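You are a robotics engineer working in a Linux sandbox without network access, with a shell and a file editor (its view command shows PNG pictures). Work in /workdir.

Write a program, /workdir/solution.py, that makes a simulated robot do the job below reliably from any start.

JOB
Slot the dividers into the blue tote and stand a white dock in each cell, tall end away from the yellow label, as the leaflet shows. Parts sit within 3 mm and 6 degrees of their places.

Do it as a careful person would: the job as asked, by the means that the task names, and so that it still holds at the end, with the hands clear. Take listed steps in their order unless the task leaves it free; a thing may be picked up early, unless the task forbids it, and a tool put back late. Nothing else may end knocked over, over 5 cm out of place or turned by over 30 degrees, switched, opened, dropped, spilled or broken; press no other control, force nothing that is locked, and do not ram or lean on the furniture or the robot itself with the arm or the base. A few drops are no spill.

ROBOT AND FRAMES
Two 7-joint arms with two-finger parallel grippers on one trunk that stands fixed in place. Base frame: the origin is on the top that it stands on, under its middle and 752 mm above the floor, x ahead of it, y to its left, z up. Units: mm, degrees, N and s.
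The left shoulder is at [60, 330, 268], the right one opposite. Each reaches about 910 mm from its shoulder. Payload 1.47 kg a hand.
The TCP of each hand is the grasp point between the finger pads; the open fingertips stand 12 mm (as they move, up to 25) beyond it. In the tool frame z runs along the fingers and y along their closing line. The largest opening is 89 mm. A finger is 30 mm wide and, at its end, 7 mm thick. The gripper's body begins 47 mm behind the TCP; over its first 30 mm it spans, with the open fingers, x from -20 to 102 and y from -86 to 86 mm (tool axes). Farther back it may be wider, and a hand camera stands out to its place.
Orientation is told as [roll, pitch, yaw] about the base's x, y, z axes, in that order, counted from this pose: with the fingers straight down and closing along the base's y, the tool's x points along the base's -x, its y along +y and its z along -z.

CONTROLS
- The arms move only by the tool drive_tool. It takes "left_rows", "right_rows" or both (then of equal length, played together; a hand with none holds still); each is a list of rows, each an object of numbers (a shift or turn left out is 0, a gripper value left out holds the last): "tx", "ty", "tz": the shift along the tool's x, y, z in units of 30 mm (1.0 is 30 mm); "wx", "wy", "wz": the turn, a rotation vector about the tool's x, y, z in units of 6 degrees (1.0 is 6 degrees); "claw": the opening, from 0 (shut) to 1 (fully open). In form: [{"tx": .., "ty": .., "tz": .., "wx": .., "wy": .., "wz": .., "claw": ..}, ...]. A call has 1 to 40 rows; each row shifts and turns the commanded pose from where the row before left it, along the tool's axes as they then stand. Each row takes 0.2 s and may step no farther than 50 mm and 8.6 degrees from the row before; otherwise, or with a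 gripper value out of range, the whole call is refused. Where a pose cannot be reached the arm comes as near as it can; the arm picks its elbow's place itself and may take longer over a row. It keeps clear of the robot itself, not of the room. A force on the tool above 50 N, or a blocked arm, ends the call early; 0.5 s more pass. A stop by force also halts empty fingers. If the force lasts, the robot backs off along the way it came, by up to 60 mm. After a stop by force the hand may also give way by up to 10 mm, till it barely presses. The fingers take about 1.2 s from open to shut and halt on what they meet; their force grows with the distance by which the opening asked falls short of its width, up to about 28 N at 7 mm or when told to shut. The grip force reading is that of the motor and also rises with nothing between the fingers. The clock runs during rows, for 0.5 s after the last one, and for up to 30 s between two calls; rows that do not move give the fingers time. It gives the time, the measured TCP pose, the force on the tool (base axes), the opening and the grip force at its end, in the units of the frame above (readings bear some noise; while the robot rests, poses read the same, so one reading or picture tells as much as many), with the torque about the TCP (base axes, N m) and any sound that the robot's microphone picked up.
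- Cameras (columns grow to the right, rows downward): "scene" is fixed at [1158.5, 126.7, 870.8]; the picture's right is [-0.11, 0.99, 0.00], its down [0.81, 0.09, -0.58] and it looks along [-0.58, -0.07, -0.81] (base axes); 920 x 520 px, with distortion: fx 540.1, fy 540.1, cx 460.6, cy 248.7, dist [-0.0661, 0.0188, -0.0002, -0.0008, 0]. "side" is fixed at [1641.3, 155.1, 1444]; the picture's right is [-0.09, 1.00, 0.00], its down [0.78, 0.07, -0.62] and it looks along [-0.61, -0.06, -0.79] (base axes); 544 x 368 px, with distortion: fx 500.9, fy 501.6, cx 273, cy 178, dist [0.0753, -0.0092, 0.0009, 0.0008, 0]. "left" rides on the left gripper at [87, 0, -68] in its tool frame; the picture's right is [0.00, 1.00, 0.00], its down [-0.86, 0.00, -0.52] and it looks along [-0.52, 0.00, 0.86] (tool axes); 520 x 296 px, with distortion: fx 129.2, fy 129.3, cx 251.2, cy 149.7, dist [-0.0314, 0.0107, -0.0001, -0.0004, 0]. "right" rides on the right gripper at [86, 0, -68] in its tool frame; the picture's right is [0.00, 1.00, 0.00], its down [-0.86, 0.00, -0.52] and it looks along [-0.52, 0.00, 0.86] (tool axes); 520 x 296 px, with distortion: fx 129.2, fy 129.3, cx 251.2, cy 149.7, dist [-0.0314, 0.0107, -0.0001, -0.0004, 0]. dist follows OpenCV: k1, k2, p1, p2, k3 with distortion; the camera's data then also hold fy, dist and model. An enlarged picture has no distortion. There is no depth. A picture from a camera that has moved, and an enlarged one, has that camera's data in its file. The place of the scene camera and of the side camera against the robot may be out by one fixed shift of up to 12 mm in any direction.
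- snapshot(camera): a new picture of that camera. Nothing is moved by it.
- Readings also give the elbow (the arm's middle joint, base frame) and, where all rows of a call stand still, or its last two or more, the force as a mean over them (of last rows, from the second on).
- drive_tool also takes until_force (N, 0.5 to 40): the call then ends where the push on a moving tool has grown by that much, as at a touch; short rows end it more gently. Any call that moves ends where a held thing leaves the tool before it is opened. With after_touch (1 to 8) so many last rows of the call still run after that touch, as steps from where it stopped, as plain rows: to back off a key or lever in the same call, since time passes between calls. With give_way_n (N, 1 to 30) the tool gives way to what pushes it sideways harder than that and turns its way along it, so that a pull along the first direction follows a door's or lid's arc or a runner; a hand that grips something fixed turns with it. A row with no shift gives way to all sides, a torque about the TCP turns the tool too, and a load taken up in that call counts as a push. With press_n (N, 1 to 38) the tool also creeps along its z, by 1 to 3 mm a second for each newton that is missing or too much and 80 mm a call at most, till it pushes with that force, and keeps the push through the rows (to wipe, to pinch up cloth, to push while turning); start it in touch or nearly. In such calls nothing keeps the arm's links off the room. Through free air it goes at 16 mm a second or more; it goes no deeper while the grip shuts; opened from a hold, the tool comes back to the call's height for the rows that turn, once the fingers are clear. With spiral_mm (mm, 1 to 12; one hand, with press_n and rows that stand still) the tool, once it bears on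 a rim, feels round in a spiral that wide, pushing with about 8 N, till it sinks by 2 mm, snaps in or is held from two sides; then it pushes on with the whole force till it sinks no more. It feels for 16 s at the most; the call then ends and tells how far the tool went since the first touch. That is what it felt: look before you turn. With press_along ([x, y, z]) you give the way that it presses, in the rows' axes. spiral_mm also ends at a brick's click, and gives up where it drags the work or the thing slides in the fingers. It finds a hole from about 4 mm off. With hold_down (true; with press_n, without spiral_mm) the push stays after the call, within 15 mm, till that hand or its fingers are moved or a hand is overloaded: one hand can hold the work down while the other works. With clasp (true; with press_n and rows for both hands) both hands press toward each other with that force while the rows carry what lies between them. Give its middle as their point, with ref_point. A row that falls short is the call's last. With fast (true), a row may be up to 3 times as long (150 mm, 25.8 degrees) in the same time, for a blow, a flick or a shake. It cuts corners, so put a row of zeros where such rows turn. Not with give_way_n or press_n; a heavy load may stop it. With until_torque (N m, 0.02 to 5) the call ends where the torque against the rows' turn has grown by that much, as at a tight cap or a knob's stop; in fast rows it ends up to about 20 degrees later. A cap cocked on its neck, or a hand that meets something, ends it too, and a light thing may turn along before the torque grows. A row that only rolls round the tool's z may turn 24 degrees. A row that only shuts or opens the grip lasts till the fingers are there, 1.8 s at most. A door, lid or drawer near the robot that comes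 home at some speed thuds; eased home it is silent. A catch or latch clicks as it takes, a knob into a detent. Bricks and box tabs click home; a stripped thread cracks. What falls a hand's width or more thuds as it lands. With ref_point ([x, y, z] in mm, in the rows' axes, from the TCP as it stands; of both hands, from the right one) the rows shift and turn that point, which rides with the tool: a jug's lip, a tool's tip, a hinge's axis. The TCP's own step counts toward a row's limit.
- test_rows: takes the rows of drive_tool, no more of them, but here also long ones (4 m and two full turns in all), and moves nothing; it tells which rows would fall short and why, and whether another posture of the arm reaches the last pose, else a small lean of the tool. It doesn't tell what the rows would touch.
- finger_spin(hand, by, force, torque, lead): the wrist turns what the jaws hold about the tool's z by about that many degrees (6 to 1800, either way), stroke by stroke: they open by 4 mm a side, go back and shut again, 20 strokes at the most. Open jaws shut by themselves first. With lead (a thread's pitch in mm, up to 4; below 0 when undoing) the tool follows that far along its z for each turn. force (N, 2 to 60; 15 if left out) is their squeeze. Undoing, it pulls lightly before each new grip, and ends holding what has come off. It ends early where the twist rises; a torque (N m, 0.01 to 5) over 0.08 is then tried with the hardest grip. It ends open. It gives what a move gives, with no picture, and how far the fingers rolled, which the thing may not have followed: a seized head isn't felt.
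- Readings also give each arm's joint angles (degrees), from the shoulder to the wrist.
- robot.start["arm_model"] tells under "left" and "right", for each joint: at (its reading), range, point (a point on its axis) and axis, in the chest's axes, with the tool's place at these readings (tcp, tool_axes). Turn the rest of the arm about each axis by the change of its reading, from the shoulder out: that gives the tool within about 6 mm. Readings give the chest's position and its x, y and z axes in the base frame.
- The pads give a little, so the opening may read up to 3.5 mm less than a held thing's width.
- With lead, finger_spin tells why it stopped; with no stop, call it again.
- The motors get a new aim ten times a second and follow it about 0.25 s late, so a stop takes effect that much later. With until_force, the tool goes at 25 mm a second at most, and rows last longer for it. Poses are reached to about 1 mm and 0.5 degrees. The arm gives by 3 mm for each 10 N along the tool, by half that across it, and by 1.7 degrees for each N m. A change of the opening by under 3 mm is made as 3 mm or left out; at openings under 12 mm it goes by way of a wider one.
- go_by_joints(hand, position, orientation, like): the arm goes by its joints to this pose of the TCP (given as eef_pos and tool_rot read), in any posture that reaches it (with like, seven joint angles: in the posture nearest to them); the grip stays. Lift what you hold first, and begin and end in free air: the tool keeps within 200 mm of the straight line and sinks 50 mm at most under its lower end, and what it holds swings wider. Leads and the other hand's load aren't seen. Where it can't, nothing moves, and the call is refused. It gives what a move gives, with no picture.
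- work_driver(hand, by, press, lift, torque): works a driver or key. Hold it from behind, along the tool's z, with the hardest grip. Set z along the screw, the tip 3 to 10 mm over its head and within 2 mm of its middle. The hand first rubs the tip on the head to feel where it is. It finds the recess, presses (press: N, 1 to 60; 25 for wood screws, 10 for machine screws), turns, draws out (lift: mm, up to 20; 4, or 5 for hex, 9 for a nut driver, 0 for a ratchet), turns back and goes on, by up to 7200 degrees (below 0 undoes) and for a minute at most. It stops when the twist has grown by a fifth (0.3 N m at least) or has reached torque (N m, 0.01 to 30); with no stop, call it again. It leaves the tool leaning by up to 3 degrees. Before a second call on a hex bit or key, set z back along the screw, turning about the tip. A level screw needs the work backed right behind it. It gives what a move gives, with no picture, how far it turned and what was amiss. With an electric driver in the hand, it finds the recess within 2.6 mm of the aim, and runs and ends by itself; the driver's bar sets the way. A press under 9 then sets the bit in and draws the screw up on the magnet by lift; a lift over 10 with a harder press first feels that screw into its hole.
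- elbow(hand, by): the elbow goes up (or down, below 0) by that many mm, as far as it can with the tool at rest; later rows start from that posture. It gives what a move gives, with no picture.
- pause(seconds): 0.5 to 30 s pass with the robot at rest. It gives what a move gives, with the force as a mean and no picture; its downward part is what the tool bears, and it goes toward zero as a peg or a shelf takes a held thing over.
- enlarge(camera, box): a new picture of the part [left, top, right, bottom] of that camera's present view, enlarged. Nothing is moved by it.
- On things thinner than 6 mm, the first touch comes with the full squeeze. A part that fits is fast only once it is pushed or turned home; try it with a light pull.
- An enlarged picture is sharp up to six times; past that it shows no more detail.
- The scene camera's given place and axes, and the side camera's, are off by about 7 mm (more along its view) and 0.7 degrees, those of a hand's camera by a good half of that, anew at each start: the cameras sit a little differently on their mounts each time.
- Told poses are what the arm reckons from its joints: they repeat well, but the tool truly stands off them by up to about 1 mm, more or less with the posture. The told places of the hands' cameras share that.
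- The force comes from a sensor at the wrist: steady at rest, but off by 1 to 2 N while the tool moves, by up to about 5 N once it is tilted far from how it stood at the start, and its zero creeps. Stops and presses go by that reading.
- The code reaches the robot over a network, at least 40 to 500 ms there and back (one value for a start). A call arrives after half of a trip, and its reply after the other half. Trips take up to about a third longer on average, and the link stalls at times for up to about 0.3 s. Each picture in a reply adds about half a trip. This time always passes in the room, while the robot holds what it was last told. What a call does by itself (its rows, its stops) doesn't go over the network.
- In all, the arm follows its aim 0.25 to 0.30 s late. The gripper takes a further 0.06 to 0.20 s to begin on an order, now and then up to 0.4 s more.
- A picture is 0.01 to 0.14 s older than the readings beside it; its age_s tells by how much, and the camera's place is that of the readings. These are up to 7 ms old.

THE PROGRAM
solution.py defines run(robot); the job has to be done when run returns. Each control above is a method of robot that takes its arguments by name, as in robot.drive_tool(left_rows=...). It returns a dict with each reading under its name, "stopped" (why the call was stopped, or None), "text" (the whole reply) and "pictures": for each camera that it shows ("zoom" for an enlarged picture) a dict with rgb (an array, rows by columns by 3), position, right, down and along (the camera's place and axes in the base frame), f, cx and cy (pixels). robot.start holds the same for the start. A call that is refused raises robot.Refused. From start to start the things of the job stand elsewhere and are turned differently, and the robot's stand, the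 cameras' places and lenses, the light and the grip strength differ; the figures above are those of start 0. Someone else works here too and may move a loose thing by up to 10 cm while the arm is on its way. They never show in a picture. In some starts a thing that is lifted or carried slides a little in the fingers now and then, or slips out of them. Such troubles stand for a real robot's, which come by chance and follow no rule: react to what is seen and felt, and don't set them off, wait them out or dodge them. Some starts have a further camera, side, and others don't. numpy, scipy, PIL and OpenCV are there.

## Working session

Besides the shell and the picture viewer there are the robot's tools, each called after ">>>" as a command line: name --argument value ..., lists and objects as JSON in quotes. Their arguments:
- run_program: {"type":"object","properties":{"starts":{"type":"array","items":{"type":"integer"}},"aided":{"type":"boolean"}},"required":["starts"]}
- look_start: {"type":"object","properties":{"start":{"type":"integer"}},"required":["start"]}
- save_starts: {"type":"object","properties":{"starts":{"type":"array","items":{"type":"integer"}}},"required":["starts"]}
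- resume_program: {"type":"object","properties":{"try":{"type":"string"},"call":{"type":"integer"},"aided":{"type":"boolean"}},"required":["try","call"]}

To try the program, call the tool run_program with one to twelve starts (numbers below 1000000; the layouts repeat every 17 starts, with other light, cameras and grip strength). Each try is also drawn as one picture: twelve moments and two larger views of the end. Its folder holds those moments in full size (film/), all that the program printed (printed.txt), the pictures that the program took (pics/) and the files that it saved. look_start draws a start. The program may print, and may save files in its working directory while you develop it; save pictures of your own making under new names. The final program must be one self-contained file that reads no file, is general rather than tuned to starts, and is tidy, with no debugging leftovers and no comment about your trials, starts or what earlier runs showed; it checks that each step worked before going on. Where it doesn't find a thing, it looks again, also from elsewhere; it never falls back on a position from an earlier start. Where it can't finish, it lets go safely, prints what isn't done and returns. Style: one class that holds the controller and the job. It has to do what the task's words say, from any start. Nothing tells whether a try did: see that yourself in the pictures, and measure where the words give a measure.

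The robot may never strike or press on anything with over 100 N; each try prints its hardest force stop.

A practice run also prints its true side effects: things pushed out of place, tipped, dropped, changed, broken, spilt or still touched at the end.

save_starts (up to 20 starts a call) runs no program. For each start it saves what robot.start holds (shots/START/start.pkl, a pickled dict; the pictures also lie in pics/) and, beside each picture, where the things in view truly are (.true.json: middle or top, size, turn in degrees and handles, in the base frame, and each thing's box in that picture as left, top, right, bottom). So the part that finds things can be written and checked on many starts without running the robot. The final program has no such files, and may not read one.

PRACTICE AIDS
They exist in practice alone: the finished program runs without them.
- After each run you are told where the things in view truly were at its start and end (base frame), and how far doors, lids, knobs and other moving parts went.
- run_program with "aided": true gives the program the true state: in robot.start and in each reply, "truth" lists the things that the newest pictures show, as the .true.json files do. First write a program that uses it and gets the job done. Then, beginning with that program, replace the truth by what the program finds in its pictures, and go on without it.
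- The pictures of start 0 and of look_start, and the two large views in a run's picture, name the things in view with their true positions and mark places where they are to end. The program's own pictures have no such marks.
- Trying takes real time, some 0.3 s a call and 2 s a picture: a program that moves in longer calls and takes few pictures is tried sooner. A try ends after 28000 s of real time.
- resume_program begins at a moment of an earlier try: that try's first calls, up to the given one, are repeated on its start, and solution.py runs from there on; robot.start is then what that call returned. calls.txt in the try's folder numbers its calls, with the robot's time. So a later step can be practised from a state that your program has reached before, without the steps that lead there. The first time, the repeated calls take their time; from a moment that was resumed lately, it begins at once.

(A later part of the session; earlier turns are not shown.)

```bash
cd /workdir && cat src/e_job.py
```

```text
# ---------------------------------------------------------------- the controller and the job

HANDS = ("left", "right")
HOVER, DOCK_RELEASE, AMPLE_ROOM, MARGIN = 68, 4, 8, 14
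SEEN, PLAIN = 0.35, 0.43
NO_SOLIDS, NO_BALLS = np.zeros((0, 6, 4)), np.zeros((0, 4))


def lowest(kind, pose):
    return placed(pose, kind.corners)[:, 2].min()


def solid(kind, pose):
    return kind.planes @ inverse(pose)


def twins(kind, pose):
    """The poses in which a thing looks just as it does in this one."""
    return [pose] if kind is DOCK else [pose, pose @ turn(Z, 180)]


def lookalikes(kind, pose):
    """The poses that are easily taken for this one."""
    return [pose, pose @ turn(Z if kind is DOCK else X, 180)]


def attitudes(kind, fallen):
    """The ways in which a part may stand on the mat or, if it has fallen, lie about."""
    if not fallen:
        yaws = range(0, 360, 6) if kind is DOCK else range(0, 180, 2)
        return np.array([shift(-lowest(kind, np.eye(4)) * Z) @ turn(Z, yaw) for yaw in yaws])
    if kind is DOCK:
        turns = Rotation.random(2500, random_state=0).as_rotvec(degrees=True)
        return shift(40 * Z) @ motion(np.c_[0 * turns, turns])
    return np.array([shift(25 * Z) @ turn(Z, yaw) @ turn(X, roll) for yaw in range(0, 180, 2) for roll in range(0, 180, 20)])


def corner_gap(kind, pose, other):
    return np.linalg.norm(placed(pose, kind.corners) - placed(other, kind.corners), axis=1).max()


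def settled(kind, pose):
    """A pose in the tote's frame, laid flat if it is about so on one level; or else None."""
    plane = kind.planes[np.argmin(kind.planes[:, :3] @ pose[2, :3])]
    flat = upward(-pose[:3, :3] @ plane[:3]) @ pose
    flat[:3, 3] = pose[:3, 3]
    feet = placed(flat, 0.9 * kind.corners[np.abs(kind.corners @ plane[:3] + plane[3]) < 1])[:, :2]
    levels = {max(top[-1, 2] for top in LEVELS if (top[0, :2] < foot).all() and (foot < top[-1, :2]).all())
              for foot in feet}
    flat[2, 3] = max(levels) - plane[3]
    return flat if len(levels) == 1 and corner_gap(kind, flat, pose) < 6 else None


def level_spread(pose, reach, angle):
    """The spread, in a thing's own axes, of its shifts and turns on a level."""
    up = np.abs(pose[2, :3])
    return np.r_[0.1 + reach * (1 - up), 0.05 + angle * up ** 2]


def fills(thing, place):
    """Whether a thing sits in a place. A divider's ends hide in the slots, so it is seen less well lengthwise."""
    limits = [2.6, 2.6, 6, 6, 6, 4.5] if place.kind is DOCK else [8, 2.4, 4, 8, 2, 1.2]
    return thing.kind is place.kind and any(
        np.linalg.norm((step_between(place.pose, pose) / limits).reshape(2, 3), axis=1).max() < 1
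        for pose in twins(thing.kind, thing.pose))


def release_opening(width):
    return max(width + 7, 14)


def slide_spread(grip):
    """How far a held thing may be off: little along the jaws' closing line, and more where it can slide."""
    closing = np.abs(grip[:3, 1])
    return np.r_[3.5 - 2.5 * closing, 0.7 + 3.3 * closing]


class TotePacker:
    """Sees, plans and moves. A step that fails raises RuntimeError, and the job goes on from a fresh look."""

    def __init__(self, robot):
        self.robot = robot
        self.readings = dict(robot.start)
        self.arms = {hand: arm_model(robot.start, hand) for hand in HANDS}
        self.mounts = {camera: np.zeros(6) for camera in robot.start["pictures"]}
        self.lenses = {camera: make_view(picture, camera, np.zeros(6), NO_BALLS)
                       for camera, picture in robot.start["pictures"].items()}
        self.on_tool = {hand: inverse(self.tool(hand)) @ self.lenses[hand].told for hand in HANDS}
        self.fixed_cameras = [camera for camera in self.lenses if camera not in HANDS]
        self.trunk = np.vstack([beads(0 * Z, 900 * Z, 45, 19)] +
                               [beads(arm.points[0] - 260 * Z, arm.points[0], 58, 7)
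                                for arm in self.arms.values()])
        self.goals = {hand: self.tool(hand) for hand in HANDS}
        self.calibrations, self.rests = dict.fromkeys(HANDS, 0.0), {}
        self.tote, self.leaflet, self.leaflet_home, self.ground = None, None, None, NO_SOLIDS
        self.places, self.things, self.failed_grips = [], [], []
        self.load = None

    # -------- readings and plain moves

    def call(self, control, **arguments):
        reply = getattr(self.robot, control)(**arguments)
        self.readings.update(reply)
        return reply

    def tool(self, hand):
        pose = shift(self.readings[hand + "_eef_pos"])
        pose[:3, :3] = Rotation.from_euler("xyz", self.readings[hand + "_tool_rot"], degrees=True).as_matrix()
        return pose @ FINGERS_DOWN

    def aim(self, hand):
        """The commanded pose, from which rows count: the tool stands a little off it, unless it was stopped."""
        step = step_between(self.tool(hand), self.goals[hand])
        return self.tool(hand) @ motion(0.7 * step * (np.abs(step).max() < 1.5))

    def joints(self, hand):
        return np.array(self.readings[hand + "_joint angles"])

    def opening(self, hand):
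        return float(np.clip(self.readings[hand + "_opening"], 0, WIDEST))

    def set_jaws(self, hand, opening):
        self.call("drive_tool", **{hand + "_rows": [{"claw": min(float(opening) / WIDEST, 1.0)}, {}]})

    def glide(self, hand, goal, pace=5, force=15, opening=None):
        """Moves the tool in a straight line, by pace mm a row, and tells whether it met less than that force."""
        step = step_between(self.aim(hand), goal)
        self.goals[hand] = goal
        count = int(min(39, max(np.linalg.norm(step[:3]) / pace, np.linalg.norm(step[3:]) / 6))) + 1
        rows = []
        for index in range(count):
            way = step[:3] @ motion(step * index / count)[:3, :3]
            rows.append(dict(zip(("tx", "ty", "tz", "wx", "wy", "wz"), (np.r_[way / 30, step[3:] / 6] / count).tolist())))
            if opening is not None:
                rows[-1]["claw"] = float(np.interp(index + 1, (0, count), (self.opening(hand), opening)) / WIDEST)
        return not self.call("drive_tool", until_force=force, **{hand + "_rows": rows})["stopped"]

    # -------- keeping clear

    def solids(self, *without):
        """All that stands on the table, but for the leaflet and the things named."""
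        things = [thing for thing in self.things if not any(thing is other for other in without)]
        return np.vstack([self.ground] + [solid(thing.kind, thing.pose)[None] for thing in things])

    def body(self, postures):
        """The trunk, and the arms in the postures given for their hands, as balls."""
        arms = (arm_balls(self.arms[hand], joints, hand_balls(self.opening(hand))) for hand, joints in postures.items())
        return np.vstack([self.trunk, *chain(*arms)])

    def furniture(self):
        return np.array([solid(LEAFLET, self.leaflet), face_planes(placed(self.leaflet, LEAFLET_STAND)),
                         face_planes(placed(self.tote, SHELF))])

    def room(self, hand, postures, tool_balls, solids, margin=6):
        """The least clearance over some postures; beyond margin, that from furniture and robot counts a third."""
        other, furniture, least = HANDS[hand == "left"], self.furniture(), AMPLE_ROOM
        rest = self.body({other: self.rests[other]})
        for joints in postures:
            upper, lower = arm_balls(self.arms[hand], joints, tool_balls)
            wide = min((cdist(lower[:, :3], rest[:, :3]) - lower[:, 3:] - rest[:, 3]).min(),
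                       clearances(np.vstack([upper, lower]), furniture).min())
            least = min(least, (wide - margin) / 3, clearances(lower, solids).min(initial=least) + 2, joints[1] + 55)
        return least

    def can_glide(self, hand, goal):
        joints = solve(self.arms[hand], goal, self.joints(hand))
        return joints is not None and self.room(hand, [joints], hand_balls(self.opening(hand)), NO_SOLIDS) > -1

    def route(self, hand, goal):
        """Postures that lead to the goal, drawn up toward the rest posture as far as the way needs it."""
        start, balls, solids = self.joints(hand), hand_balls(self.opening(hand)), self.solids()
        if self.load:
            thing = self.load.thing
            outer = np.c_[thing.kind.edges[::3, 0], np.zeros(len(thing.kind.edges[::3]))]
            balls, solids = np.vstack([balls, moved_balls(inverse(self.load.grip), outer)]), self.solids(thing)
        at_ends, best = self.room(hand, [start, goal], balls, solids), None
        for shares in sorted(product((0, 0.08, 0.2, 0.5, 1), repeat=2), key=sum):
            stops = [start]
            for end, share in zip((start, goal, goal), shares + (0,)):
                stop = end + share * (self.rests[hand] - end) * [0, 1, 1, 1, 1, 1, 0]
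                count = int(np.ceil(np.abs((stop - stops[-1]) * [1, 1, 1, 1, 1, 1, 0.3]).max() / 60))
                stops += list(np.linspace(stops[-1], stop, count + 1)[1:])
            room = self.room(hand, chain(*(np.linspace(a, b, 16) for a, b in zip(stops, stops[1:]))), balls, solids)
            if best is None or room > best.room + 0.3:
                best = SimpleNamespace(room=room, stops=stops[1:])
            if best.room > at_ends - 0.7:
                break
        if best.room < min(at_ends - 0.7, -1):
            raise RuntimeError(f"the {hand} arm has no free way")
        return best.stops

    def travel(self, hand, goal):
        """Takes an arm through free air to a posture."""
        for joints in self.route(hand, goal):
            pose = skeleton(self.arms[hand], joints)[0]
            angles = Rotation.from_matrix((pose @ FINGERS_DOWN)[:3, :3]).as_euler("xyz", degrees=True)
            try:
                self.call("go_by_joints", hand=hand, position=pose[:3, 3].tolist(), orientation=angles.tolist(),
                          like=joints.tolist())
                self.goals[hand] = pose
            except self.robot.Refused:
                self.glide(hand, pose)
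            self.check_load()
            if max(apart(self.tool(hand), pose)) > 6:
                raise RuntimeError(f"the {hand} arm fell short of its goal")

    def park(self, hand):
        if np.abs(self.joints(hand) - self.rests[hand]).max() > 15:
            self.travel(hand, self.rests[hand])

    def reach(self, hand, goal):
        """Takes an arm to a posture, once the other one is out of its way."""
        self.park(HANDS[hand == "left"])
        self.travel(hand, goal)

    # -------- seeing

    def view(self, camera, points=None):
        """A new picture; given points, it is enlarged as far as it still shows them."""
        if points is None:
            picture = self.call("snapshot", camera=camera)["pictures"][camera]
        else:
            lens = self.lenses[camera]
            told = self.tool(camera) @ self.on_tool[camera] if camera in HANDS else lens.told
            lens.pose = told @ motion(self.mounts[camera])
            size = np.array(lens.rgb.shape[1::-1])
            pixels = np.clip(project(lens, points), 0, size)
            half = size / 2 * np.clip(((np.ptp(pixels, axis=0) + 24) / size).max(), 1 / 6, 0.9)
            middle = np.clip((pixels.min(0) + pixels.max(0)) / 2, half, size - half)
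            part = np.r_[middle - half, middle + half].astype(int).tolist()
            picture = self.call("enlarge", camera=camera, box=part)["pictures"]["zoom"]
        return make_view(picture, camera, self.mounts[camera], self.body({hand: self.joints(hand) for hand in HANDS}))

    def anchor(self, view, kind, pose, spread):
        """Corrects a view's pose by a shape whose pose is known, and tells how plainly it shows that shape."""
        solids = self.solids()
        found = (locate if spread[0] > 2 else search)(kind, pose, 1.5 * np.array(spread), [view], solids)
        found = polish(kind, found, spread, [view], solids, pose)
        plainness = score(kind, found, [view], solids)
        if plainness > SEEN:
            view.pose = pose @ inverse(found) @ view.pose
        return plainness

    def calibrate_hand(self, hand):
        """Finds from the open fingers how the hand's camera sits on its mount, unless that is well known."""
        if self.calibrations[hand] < 0.72:
            view = self.view(hand, placed(self.tool(hand), FINGERS.corners))
            plainness = self.anchor(view, FINGERS, self.tool(hand), [3, 3, 3, 0.25, 0.25, 0.25])
            if plainness > self.calibrations[hand]:
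                self.calibrations[hand], self.mounts[hand] = plainness, step_between(view.told, view.pose)

    def calibrate_fixed(self, camera):
        """Finds from the tote and its mat how a fixed camera stands."""
        view = self.view(camera, placed(self.tote, MAT))
        self.anchor(view, STATION, self.tote, [14, 14, 14, 0.5, 0.5, 0.5])
        self.mounts[camera] = step_between(view.told, view.pose)

    def go_look(self, point, distance, heading):
        """Brings a hand's camera over a point, looking about that way, and gives that hand."""
        ways = sorted((3 * abs(lean) + abs(yaw) + back + np.linalg.norm(self.arms[hand].points[0] - point) / 2,
                       hand, lean, yaw, back) for hand, lean, yaw, back in
                      product(HANDS, (0, 20, -20, 40, -40), range(-180, 180, 30), (0, 80)))
        best = None
        for cost, hand, lean, yaw, back in ways:
            if best and best.cost < cost:
                break
            aim = shift(point) @ turn(Z, heading + yaw) @ turn(Y, lean) @ FINGERS_DOWN
            joints = posture(self.arms[hand], aim @ shift([-10, 0, -distance - back]))
            room = 0 if joints is None else self.room(hand, [joints], hand_balls(WIDEST), self.solids(), MARGIN)
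            cost += 3 * (AMPLE_ROOM - room) ** 2
            if room > 0 and (best is None or cost < best.cost):
                best = SimpleNamespace(cost=cost, hand=hand, joints=joints)
        if best is None:
            raise RuntimeError("no camera can be brought to where it is needed")
        self.reach(best.hand, best.joints)
        self.set_jaws(best.hand, WIDEST)
        self.calibrate_hand(best.hand)
        return best.hand

    def heading(self):
        return np.degrees(np.arctan2(self.tote[1, 0], self.tote[0, 0]))

    def find_tote(self, view):
        """Looks for the tote and its label in a wide view, and tells whether they show."""
        turns = np.array([shift([500, 0, 4]) @ turn(Z, yaw) for yaw in range(0, 180, 3)])
        labels = np.vstack([box(range(-30, 31, 5), [-113], range(10, 31, 5)),
                            box(range(-30, 31, 5), range(-140, -119, 5), [0])])
        for pose in match(TOTE, turns, view, 600, 2):
            pose = search(TOTE, pose, [3, 3, 0, 0, 0, 1.5], [view], NO_SOLIDS)
            sides = np.array([pose @ turn(Z, yaw) for yaw in range(0, 360, 90)])
            yellow = np.sort(sample(channel(view, "yellow"), project(view, placed(sides, labels))))[:, -20:].mean(1)
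            if yellow.max() > 20:
                self.tote = sides[yellow.argmax()]
                return True
        return False

    def measure_tote(self):
        """Measures the tote with a hand's camera from opposite sides, so that the camera's errors cancel."""
        views = []
        for heading in (-90, 90, -90):
            hand = self.go_look(self.tote[:3, 3], 150, self.heading() + heading)
            views = views[-1:] + [self.view(hand, placed(self.tote, 1.25 * TOTE.corners))]
            self.tote = locate(TOTE, self.tote, [20, 20, 7, 0, 0, 1], views, NO_SOLIDS)
        self.tote = polish(TOTE, self.tote, [3, 3, 3, 0, 0, 1], views, NO_SOLIDS)
        if score(TOTE, self.tote, views, NO_SOLIDS) < SEEN:
            raise RuntimeError("the tote does not show from close by")

    def find_leaflet(self, views):
        """Finds the board behind the tote in the first view, and measures it in all of them."""
        steps = motion([[x, y, 0, 0, 0, yaw] for x, y, yaw in product(range(-30, 30, 6), range(-40, 41, 5), range(-12, 13))])
        poses = []
        for x in range(-240, 241, 60):
            middle = self.tote @ shift([x, 205, TABLE])
            fits = agreement(LEAFLET, middle @ steps, outlines(LEAFLET, middle, views[:1], NO_SOLIDS), 3)
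            poses.append(search(LEAFLET, middle @ steps[fits.argmax()], [3, 3, 2, 0.3, 0.3, 0.7], views[:1], NO_SOLIDS))
        pose = max(poses, key=lambda pose: score(LEAFLET, pose, views[:1], NO_SOLIDS))
        if score(LEAFLET, pose, views[:1], NO_SOLIDS) < SEEN:
            raise RuntimeError("the leaflet was not found")
        pose = self.tote @ motion(step_between(self.tote, pose) * [1, 1, 0, 0, 0, 1]) @ shift(TABLE * Z)
        pose = search(LEAFLET, pose, [3, 3, 0, 0, 0, 0.7], views, NO_SOLIDS)
        self.leaflet = polish(LEAFLET, pose, [3, 3, 0, 0, 0, 1], views, NO_SOLIDS)

    def find_workplace(self):
        """Finds the tote and the leaflet, clears the view and calibrates the cameras."""
        for hand in HANDS:
            self.glide(hand, shift(max(0, 340 - self.tool(hand)[2, 3]) * Z) @ self.tool(hand))
        view = next(filter(self.find_tote, map(self.view, self.fixed_cameras + list(HANDS))), None)
        if view is None:
            raise RuntimeError("the tote was not found")
        self.find_leaflet([view])
        for hand, arm in self.arms.items():
            x, y, _ = self.tote[:3, 3] - arm.points[0]
            toward = shift(arm.points[0]) @ turn(Z, np.degrees(np.arctan2(y, x)))
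            self.rests[hand] = posture(arm, toward @ shift([230, 0, 250]) @ turn(Z, 90 * arm.sign) @ FINGERS_DOWN)
        self.measure_tote()
        for hand in HANDS:
            self.park(hand)
            self.calibrate_hand(hand)
        for camera in self.fixed_cameras:
            self.calibrate_fixed(camera)
        self.find_leaflet([self.view(camera) for camera in self.lenses])
        self.leaflet_home = self.leaflet
        self.ground = np.array([face_planes(corners) for corners in GROUND]) @ inverse(self.tote)
        self.places = [SimpleNamespace(kind=kind, pose=self.tote @ pose) for kind, pose in PLACES]
```

```bash
cd /workdir && head -c 29000 src/f_job.py
```

```text
    # -------- keeping track of the parts

    def missing(self, kind):
        return sum(place.kind is kind for place in self.places) - sum(thing.kind is kind for thing in self.things)

    def forget(self, thing):
        self.things = [other for other in self.things if other is not thing]

    def fit(self, kind, pose, spread, views, *without):
        """The part that the views show near a pose, with a score that tells how plainly."""
        solids = np.vstack([self.solids(*without), self.furniture()])
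        pose = polish(kind, search(kind, pose, spread, views, solids), spread, views, solids, pose)
        plainness = score(kind, pose, views, solids)
        flat = settled(kind, inverse(self.tote) @ pose)
        if flat is not None:
            pose = polish(kind, self.tote @ flat, level_spread(flat, 2, 2), views, solids)
        return SimpleNamespace(kind=kind, pose=pose, score=plainness)

    def recognise(self, thing, spread, views):
        """A known part as the views show it, a dock either way round."""
        poses = lookalikes(DOCK, thing.pose) if thing.kind is DOCK else [thing.pose]
        return max((self.fit(thing.kind, pose, spread, views, thing) for pose in poses), key=lambda seen: seen.score)

    def looks_brown(self, pose, views):
        """Whether the pictures show a divider's colour where one would be."""
        points, values = placed(pose, box(np.linspace(-90, 90, 12), (0,), (-6, 6))), [[0]]
        for view in views:
            cast = redness(np.percentile(self.lenses[view.camera].rgb, 99, axis=(0, 1)))
            colours = sample(view.rgb, project(view, points[None]))[0]
            values.append(redness(colours[in_sight(view, points, self.ground)]) - cast)
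        return np.percentile(np.hstack(values), 65) > 0.03

    def adopt(self, found):
        """Keeps the plainest of the known and the new parts, as far as there are so many and they have room."""
        ranks = [thing.score + 0.08 + self.seated(thing) for thing in self.things] + [thing.score for thing in found]
        found, self.things = self.things + found, []
        for thing in (found[index] for index in np.argsort(ranks)[::-1]):
            core = np.c_[placed(thing.pose, 0.6 * thing.kind.corners), np.full(8, 3)]
            taken = (clearances(core, self.solids()[len(self.ground):]) < 0).any(1).mean() > 0.3
            if self.missing(thing.kind) and not taken:
                self.things.append(thing)

    def survey(self, point, fallen):
        """The parts that show round a point from several sides; with fallen, also parts in any attitude."""
        frame = shift([*point[:2], self.tote[2, 3]]) @ turn(Z, self.heading())
        region, views = placed(frame, box((-130, 130), (-190, 190), (20,))), []
        for heading in (0, 90, 180, -90) if fallen else (0, 180):
            views.append(self.view(self.go_look(frame[:3, 3], 220, self.heading() + heading), region))
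        views += [self.view(camera, region) for camera in self.fixed_cameras]
        for thing in self.things:
            if np.linalg.norm(thing.pose[:2, 3] - point[:2]) < 200:
                if self.fit(thing.kind, thing.pose, np.full(6, 1.5), views, thing).score < 0.8 * SEEN:
                    self.forget(thing)
        found = []
        for kind, view in product(filter(self.missing, (LONG, CROSS, DOCK)), views[:2]):
            for pose in match(kind, frame @ attitudes(kind, fallen), view, 220, 8):
                if not any(other.kind is kind and other.score > 1.5 * SEEN and apart(other.pose, pose)[0] < 10
                           for other in found + self.things):
                    found += [self.fit(kind, guess, [4, 4, 3, 3, 3, 3], views)
                              for guess in (lookalikes(kind, pose) if fallen or kind is DOCK else [pose])]
        return [thing for thing in found
                if thing.score > SEEN and (thing.kind is DOCK or self.looks_brown(thing.pose, views))]

    def find_parts(self, hints):
        """Looks round until every part shows plainly, first at the hints; in the end fainter ones will do."""
        near = list(placed(self.tote, box((-250, 250), (10,), (0,))))
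        far = list(placed(self.tote, box((0, -330, 330), (-110, 130), (0,))))
        faint = []
        for point, fallen in [*product(hints, (False, True)), *product(near + far, (False,)),
                              *product(far + near, (True,))]:
            if any(map(self.missing, (LONG, CROSS, DOCK))):
                found = self.survey(point, fallen)
                self.adopt([thing for thing in found if thing.score > PLAIN])
                faint += [thing for thing in found if thing.score <= PLAIN]
        self.adopt(faint)

    def seated(self, thing):
        return any(fills(thing, place) for place in self.places)

    def open_places(self):
        return [place for place in self.places if not any(fills(thing, place) for thing in self.things)]

    # -------- planning

    def approach(self, hand, thing, pose, opening):
        """The cost of bringing the tool to a pose, with the postures behind it and above it; or None."""
        arm, balls, solids = self.arms[hand], hand_balls(min(opening, WIDEST)), self.solids(thing)
        if (pose[2, 2] > -0.45 or np.linalg.norm(pose[:3, 3] - 247 * pose[:3, 2] - arm.points[0]) > 725
                or clearances(moved_balls(pose, balls), solids).min() < -2):
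            return None
        best = None
        for swivel in (0, -30, 30):
            postures = [posture(arm, pose, swivel)]
            if postures[0] is not None:
                postures += [solve(arm, stop, postures[0]) for stop in
                             (pose @ shift(-20 * Z), pose @ shift(-HOVER * Z), shift(HOVER * Z) @ pose)]
            if any(joints is None for joints in postures) or near_singular(postures):
                continue
            room = self.room(hand, postures, balls, solids, MARGIN)
            cost = abs(swivel) / 60 + (AMPLE_ROOM - room) ** 2 / 5
            if room > 0 and (best is None or cost < best.cost):
                best = SimpleNamespace(cost=cost, behind=postures[2], above=postures[3])
        return best

    def plan(self, thing, grasps, targets):
        """The cheapest way to carry a thing to one of the target poses, or None."""
        best = None
        for hold, hand in product(sorted(grasps, key=lambda hold: hold.cost), HANDS):
            if best and best.cost <= hold.cost:
                break
            start = thing.pose @ hold.start
            failures = sum(max(apart(start, failed)) < 8 for failed in self.failed_grips)
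            taking = self.approach(hand, thing, start, hold.opening)
            for target in targets if taking else ():
                leaving = self.approach(hand, thing, target @ hold.held, release_opening(hold.width))
                if leaving:
                    swing = np.abs(taking.above - leaving.above).max() + np.abs(taking.above - self.joints(hand))[1]
                    cost = hold.cost + taking.cost + leaving.cost + swing / 200 + 8 * failures
                    if best is None or cost < best.cost:
                        best = SimpleNamespace(cost=cost, thing=thing, hand=hand, hold=hold, target=target,
                                               taking=taking, leaving=leaving)
        return best

    def spots(self, thing, poses):
        """Those of some poses in the tote's frame where there is room for a thing, the nearest first."""
        skin = np.c_[thing.kind.edges[:, 0], np.full(len(thing.kind.edges), 10 if thing.kind is DOCK else -1)]
        solids = self.solids(thing)[len(LEVELS):]
        return sorted((pose for pose in self.tote @ poses if clearances(moved_balls(pose, skin), solids).min() > 0),
                      key=lambda pose: apart(thing.pose, pose)[0])

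    def plan_aside(self, thing):
        """A way to put a thing where, and as, it can be taken for seating; or a dock from its top on to its end."""
        goal = next(place for place in self.open_places() if place.kind is thing.kind)
        origin, useful = thing.pose, []
        for thing.pose in self.spots(thing, DOCK_SPOTS if thing.kind is DOCK else DIVIDER_SPOTS):
            if len(useful) < 20 and self.plan_seating(thing, goal, 2 if thing.kind is DOCK else None):
                useful.append(thing.pose)
        thing.pose, grasps = origin, moving_grasps(thing.kind, origin)
        plan = self.plan(thing, grasps, useful)
        if plan is None and thing.kind is DOCK and origin[2, 2] < -0.35:
            return self.plan(thing, grasps, self.spots(thing, DOCK_SPOTS @ shift(9 * Z) @ turn(X, -93.5))[:20])
        return plan

    def plan_seating(self, thing, place, choice=None):
        grasps = sorted(seating_grasps(thing.kind, thing.pose), key=lambda hold: hold.cost)[:choice]
        return self.plan(thing, grasps, twins(thing.kind, shift(DOCK_RELEASE * (thing.kind is DOCK) * Z) @ place.pose))

    def plan_next(self, place):
        """The next carry toward filling a place, or None. What lies in the tote goes first, then what is nearest."""
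        def urgency(thing):
            inside = np.abs(step_between(self.tote, thing.pose)[:2]).max() < 125
            return not inside, min(np.linalg.norm(thing.pose[:3, 3] - arm.points[0]) for arm in self.arms.values())

        loose = sorted((thing for thing in self.things if thing.kind is place.kind and not self.seated(thing)),
                       key=urgency)
        for _, group in groupby(loose, key=lambda thing: urgency(thing)[0]):
            group = list(group)
            for plan in chain((self.plan_seating(thing, place) for thing in group), map(self.plan_aside, group)):
                if plan:
                    return plan
        return None

    def plan_leaflet(self, place):
        """Where the leaflet has to stand for the next carry to become possible."""
        origin = self.leaflet
        try:
            for offset in (0, 130, -130, 190, -190):
                self.leaflet = self.leaflet_home @ shift(offset * X)
                way = np.linspace(placed(origin, LEAFLET.edges[:, 0]), placed(self.leaflet, LEAFLET.edges[:, 0]), 8)
                way = np.vstack(way)
                if (clearances(np.c_[way, np.full(len(way), 4)], self.solids()[len(LEVELS):]).min() > 0
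                        and clearances(self.trunk, self.furniture()).min() > 0 and self.plan_next(place)):
                    return self.leaflet
        finally:
            self.leaflet = origin
        self.things = [thing for thing in self.things if self.seated(thing)]
        raise RuntimeError(f"no {place.kind.name} can be taken")

    # -------- carrying

    def check_load(self):
        """Raises if what was held is no longer between the fingers."""
        if self.load and ("left the tool" in str(self.readings["stopped"])
                          or self.opening(self.load.hand) < 0.55 * self.load.hold.width):
            thing, self.load = self.load.thing, None
            self.forget(thing)
            raise RuntimeError(f"a {thing.kind.name} slipped out")

    def pick(self, plan):
        hand, thing, hold = plan.hand, plan.thing, plan.hold
        self.reach(hand, plan.taking.behind)
        self.set_jaws(hand, hold.opening + 30)
        views = [self.view(hand, placed(thing.pose, 1.3 * thing.kind.corners))]
        seen = self.recognise(thing, level_spread(thing.pose, 3, 2), views)
        if seen.score < SEEN:
            self.forget(thing)
            raise RuntimeError(f"a {thing.kind.name} is not where it was")
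        turned, thing.pose = apart(thing.pose, seen.pose)[1] > 15, seen.pose
        if turned:
            raise RuntimeError(f"a {thing.kind.name} stands another way round than it seemed to")
        start = thing.pose @ hold.start
        self.set_jaws(hand, hold.opening)
        self.glide(hand, start @ shift(-(HOVER - 15) * Z))
        self.glide(hand, start, pace=4, force=6)
        if apart(self.tool(hand), start)[0] < 4:
            if hold.draw:
                self.glide(hand, start @ shift(-hold.draw * Z), pace=0.8, opening=12)
            self.set_jaws(hand, 0)
        if abs(self.opening(hand) - hold.width) > 0.8 + 0.2 * hold.width:
            self.failed_grips.append(start)
            self.forget(thing)
            self.let_go(hand, hold.opening)
            raise RuntimeError(f"a {thing.kind.name} could not be gripped")
        plan.grip, self.load = hold.held, plan
        self.glide(hand, shift(HOVER * Z) @ self.tool(hand))
        self.check_load()

    def tote_views(self, hand, kind, pose):
        """Close views of a part at the tote, each set right by the tote's rim."""
        points = np.vstack([placed(pose, kind.corners), placed(self.tote, TOTE.corners[1::2])])
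        views = [self.view(camera, points) for camera in [hand] + self.fixed_cameras]
        for view in views:
            self.anchor(view, TOTE, self.tote, [1, 1, 1, 0.3, 0.3, 0.3])
        close = self.view(hand, placed(pose, 1.2 * kind.corners))
        close.pose = views[0].pose
        return [close] + views[1:]

    def line_up(self, goal):
        """Moves the load to a pose in free air, by where the pictures show it to be in the fingers."""
        load = self.load
        for _ in range(3):
            self.glide(load.hand, goal @ load.grip)
            self.check_load()
            load.thing.pose = self.tool(load.hand) @ inverse(load.grip)
            views = self.tote_views(load.hand, load.thing.kind, load.thing.pose)
            seen = self.fit(load.thing.kind, load.thing.pose, slide_spread(load.grip), views, load.thing)
            grip = inverse(seen.pose) @ self.tool(load.hand)
            if seen.score > SEEN and max(apart(grip, load.hold.held)) < 15 and self.can_glide(load.hand, goal @ grip):
                load.grip = grip
            if corner_gap(seen.kind, seen.pose, goal) < 1.2:
                break
        self.glide(load.hand, goal @ load.grip)

    def lower(self, target):
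        """Lowers the load on to a target pose, and tells whether it came down there."""
        load = self.load
        rise = 8 + max(0, self.tote[2, 3] + RIM - lowest(load.thing.kind, target))
        self.line_up(shift(rise * Z) @ target)
        self.glide(load.hand, shift(-1.5 * Z) @ target @ load.grip, pace=3, force=8)
        short = self.tool(load.hand)[2, 3] - (target @ load.grip)[2, 3]
        if short > 8:
            self.check_load()
            self.glide(load.hand, shift((rise - short) * Z) @ self.tool(load.hand))
        return short <= 8

    def let_go(self, hand, opening):
        self.load = None
        self.set_jaws(hand, opening)
        self.glide(hand, self.tool(hand) @ shift(-HOVER * Z))

    def put(self, plan):
        """Sets the load down at its target, or else where it came from, and sees how it stands."""
        hand, thing, origin, target = plan.hand, plan.thing, plan.thing.pose, plan.target
        self.travel(hand, plan.leaving.above)
        if not any(self.lower(target) for _ in range(3)):
            target = origin
            self.glide(hand, skeleton(self.arms[hand], plan.leaving.above)[0])
            self.travel(hand, plan.taking.above)
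            self.lower(origin)
        self.let_go(hand, release_opening(self.opening(hand)))
        thing.pose = target
        views = self.tote_views(hand, thing.kind, target)
        seen = self.recognise(thing, [2 if thing.kind is DOCK else 0.3, 2, 3, 1, 1, 2], views)
        thing.pose = seen.pose
        if seen.score < SEEN or corner_gap(thing.kind, seen.pose, target) > 8:
            self.forget(thing)
            raise RuntimeError(f"a {thing.kind.name} did not stay as it was put")

    def move_leaflet(self, goal):
        """Takes the leaflet by its top edge and moves it along its length, barely off the table."""
        ways = [(self.approach(hand, None, self.leaflet @ hold.held, hold.opening), hand, hold)
                for hand, hold in product(HANDS, leaflet_grasps())]
        ways = [(way, hand, hold) for way, hand, hold in ways
                if way and solve(self.arms[hand], goal @ hold.held, way.behind) is not None]
        if not ways:
            raise RuntimeError("the leaflet is out of reach")
        way, hand, hold = min(ways, key=lambda choice: choice[0].cost + choice[2].cost + abs(choice[0].behind[6]) / 90)
        self.reach(hand, way.behind)
        self.set_jaws(hand, hold.opening)
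        if self.glide(hand, self.leaflet @ hold.held, force=4):
            self.set_jaws(hand, 0)
            for stop in (shift(4 * Z) @ self.leaflet, shift(4 * Z) @ goal, goal):
                self.glide(hand, stop @ hold.held)
            self.leaflet = self.tool(hand) @ inverse(hold.held)
        self.let_go(hand, hold.opening)
        self.park(hand)
        self.find_leaflet([self.view(camera) for camera in self.lenses])

    # -------- the job

    def free_hands(self):
        """Sets down what is still held, and lifts the hands off the work."""
        if self.load:
            hand, thing = self.load.hand, self.load.thing
            self.glide(hand, shift(-self.tool(hand)[2, 3] * Z) @ self.tool(hand), pace=4, force=4)
            self.let_go(hand, release_opening(self.opening(hand)))
            self.forget(thing)
        for hand in HANDS:
            if self.tool(hand)[2, 3] < 110:
                self.glide(hand, shift((120 - self.tool(hand)[2, 3]) * Z) @ self.tool(hand))

    def pack(self):
        hints, setbacks = [], 0
        for _ in range(90):
            try:
                if not self.places:
                    self.find_workplace()
                if setbacks or not self.things:
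                    self.find_parts(hints)
                if not self.open_places():
                    return
                plan = self.plan_next(self.open_places()[0])
                if plan:
                    self.pick(plan)
                    self.put(plan)
                    hints, setbacks = [], 0
                else:
                    self.move_leaflet(self.plan_leaflet(self.open_places()[0]))
            except (RuntimeError, self.robot.Refused) as setback:
                print(f"Setback: {setback}.")
                lower_hand = min((self.tool(hand)[:3, 3] for hand in HANDS), key=lambda point: point[2])
                hints = [lower_hand] if len(self.things) == len(self.places) - 1 else []
                self.free_hands()
                setbacks += 1
                if setbacks > 7:
                    return

    def run(self):
        self.pack()
        for _ in range(3):
            if self.places and corner_gap(LEAFLET, self.leaflet, self.leaflet_home) > 20:
                with suppress(RuntimeError, self.robot.Refused):
                    self.move_leaflet(self.leaflet_home)
        for hand in HANDS:
            with suppress(RuntimeError, self.robot.Refused):
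                self.park(hand)
        undone = [place.kind.name for place in self.open_places()] if self.places else ["everything"]
        print("Not in place: " + ", ".join(undone) + "." if undone else "The tote is packed.")


def run(robot):
    TotePacker(robot).run()
```

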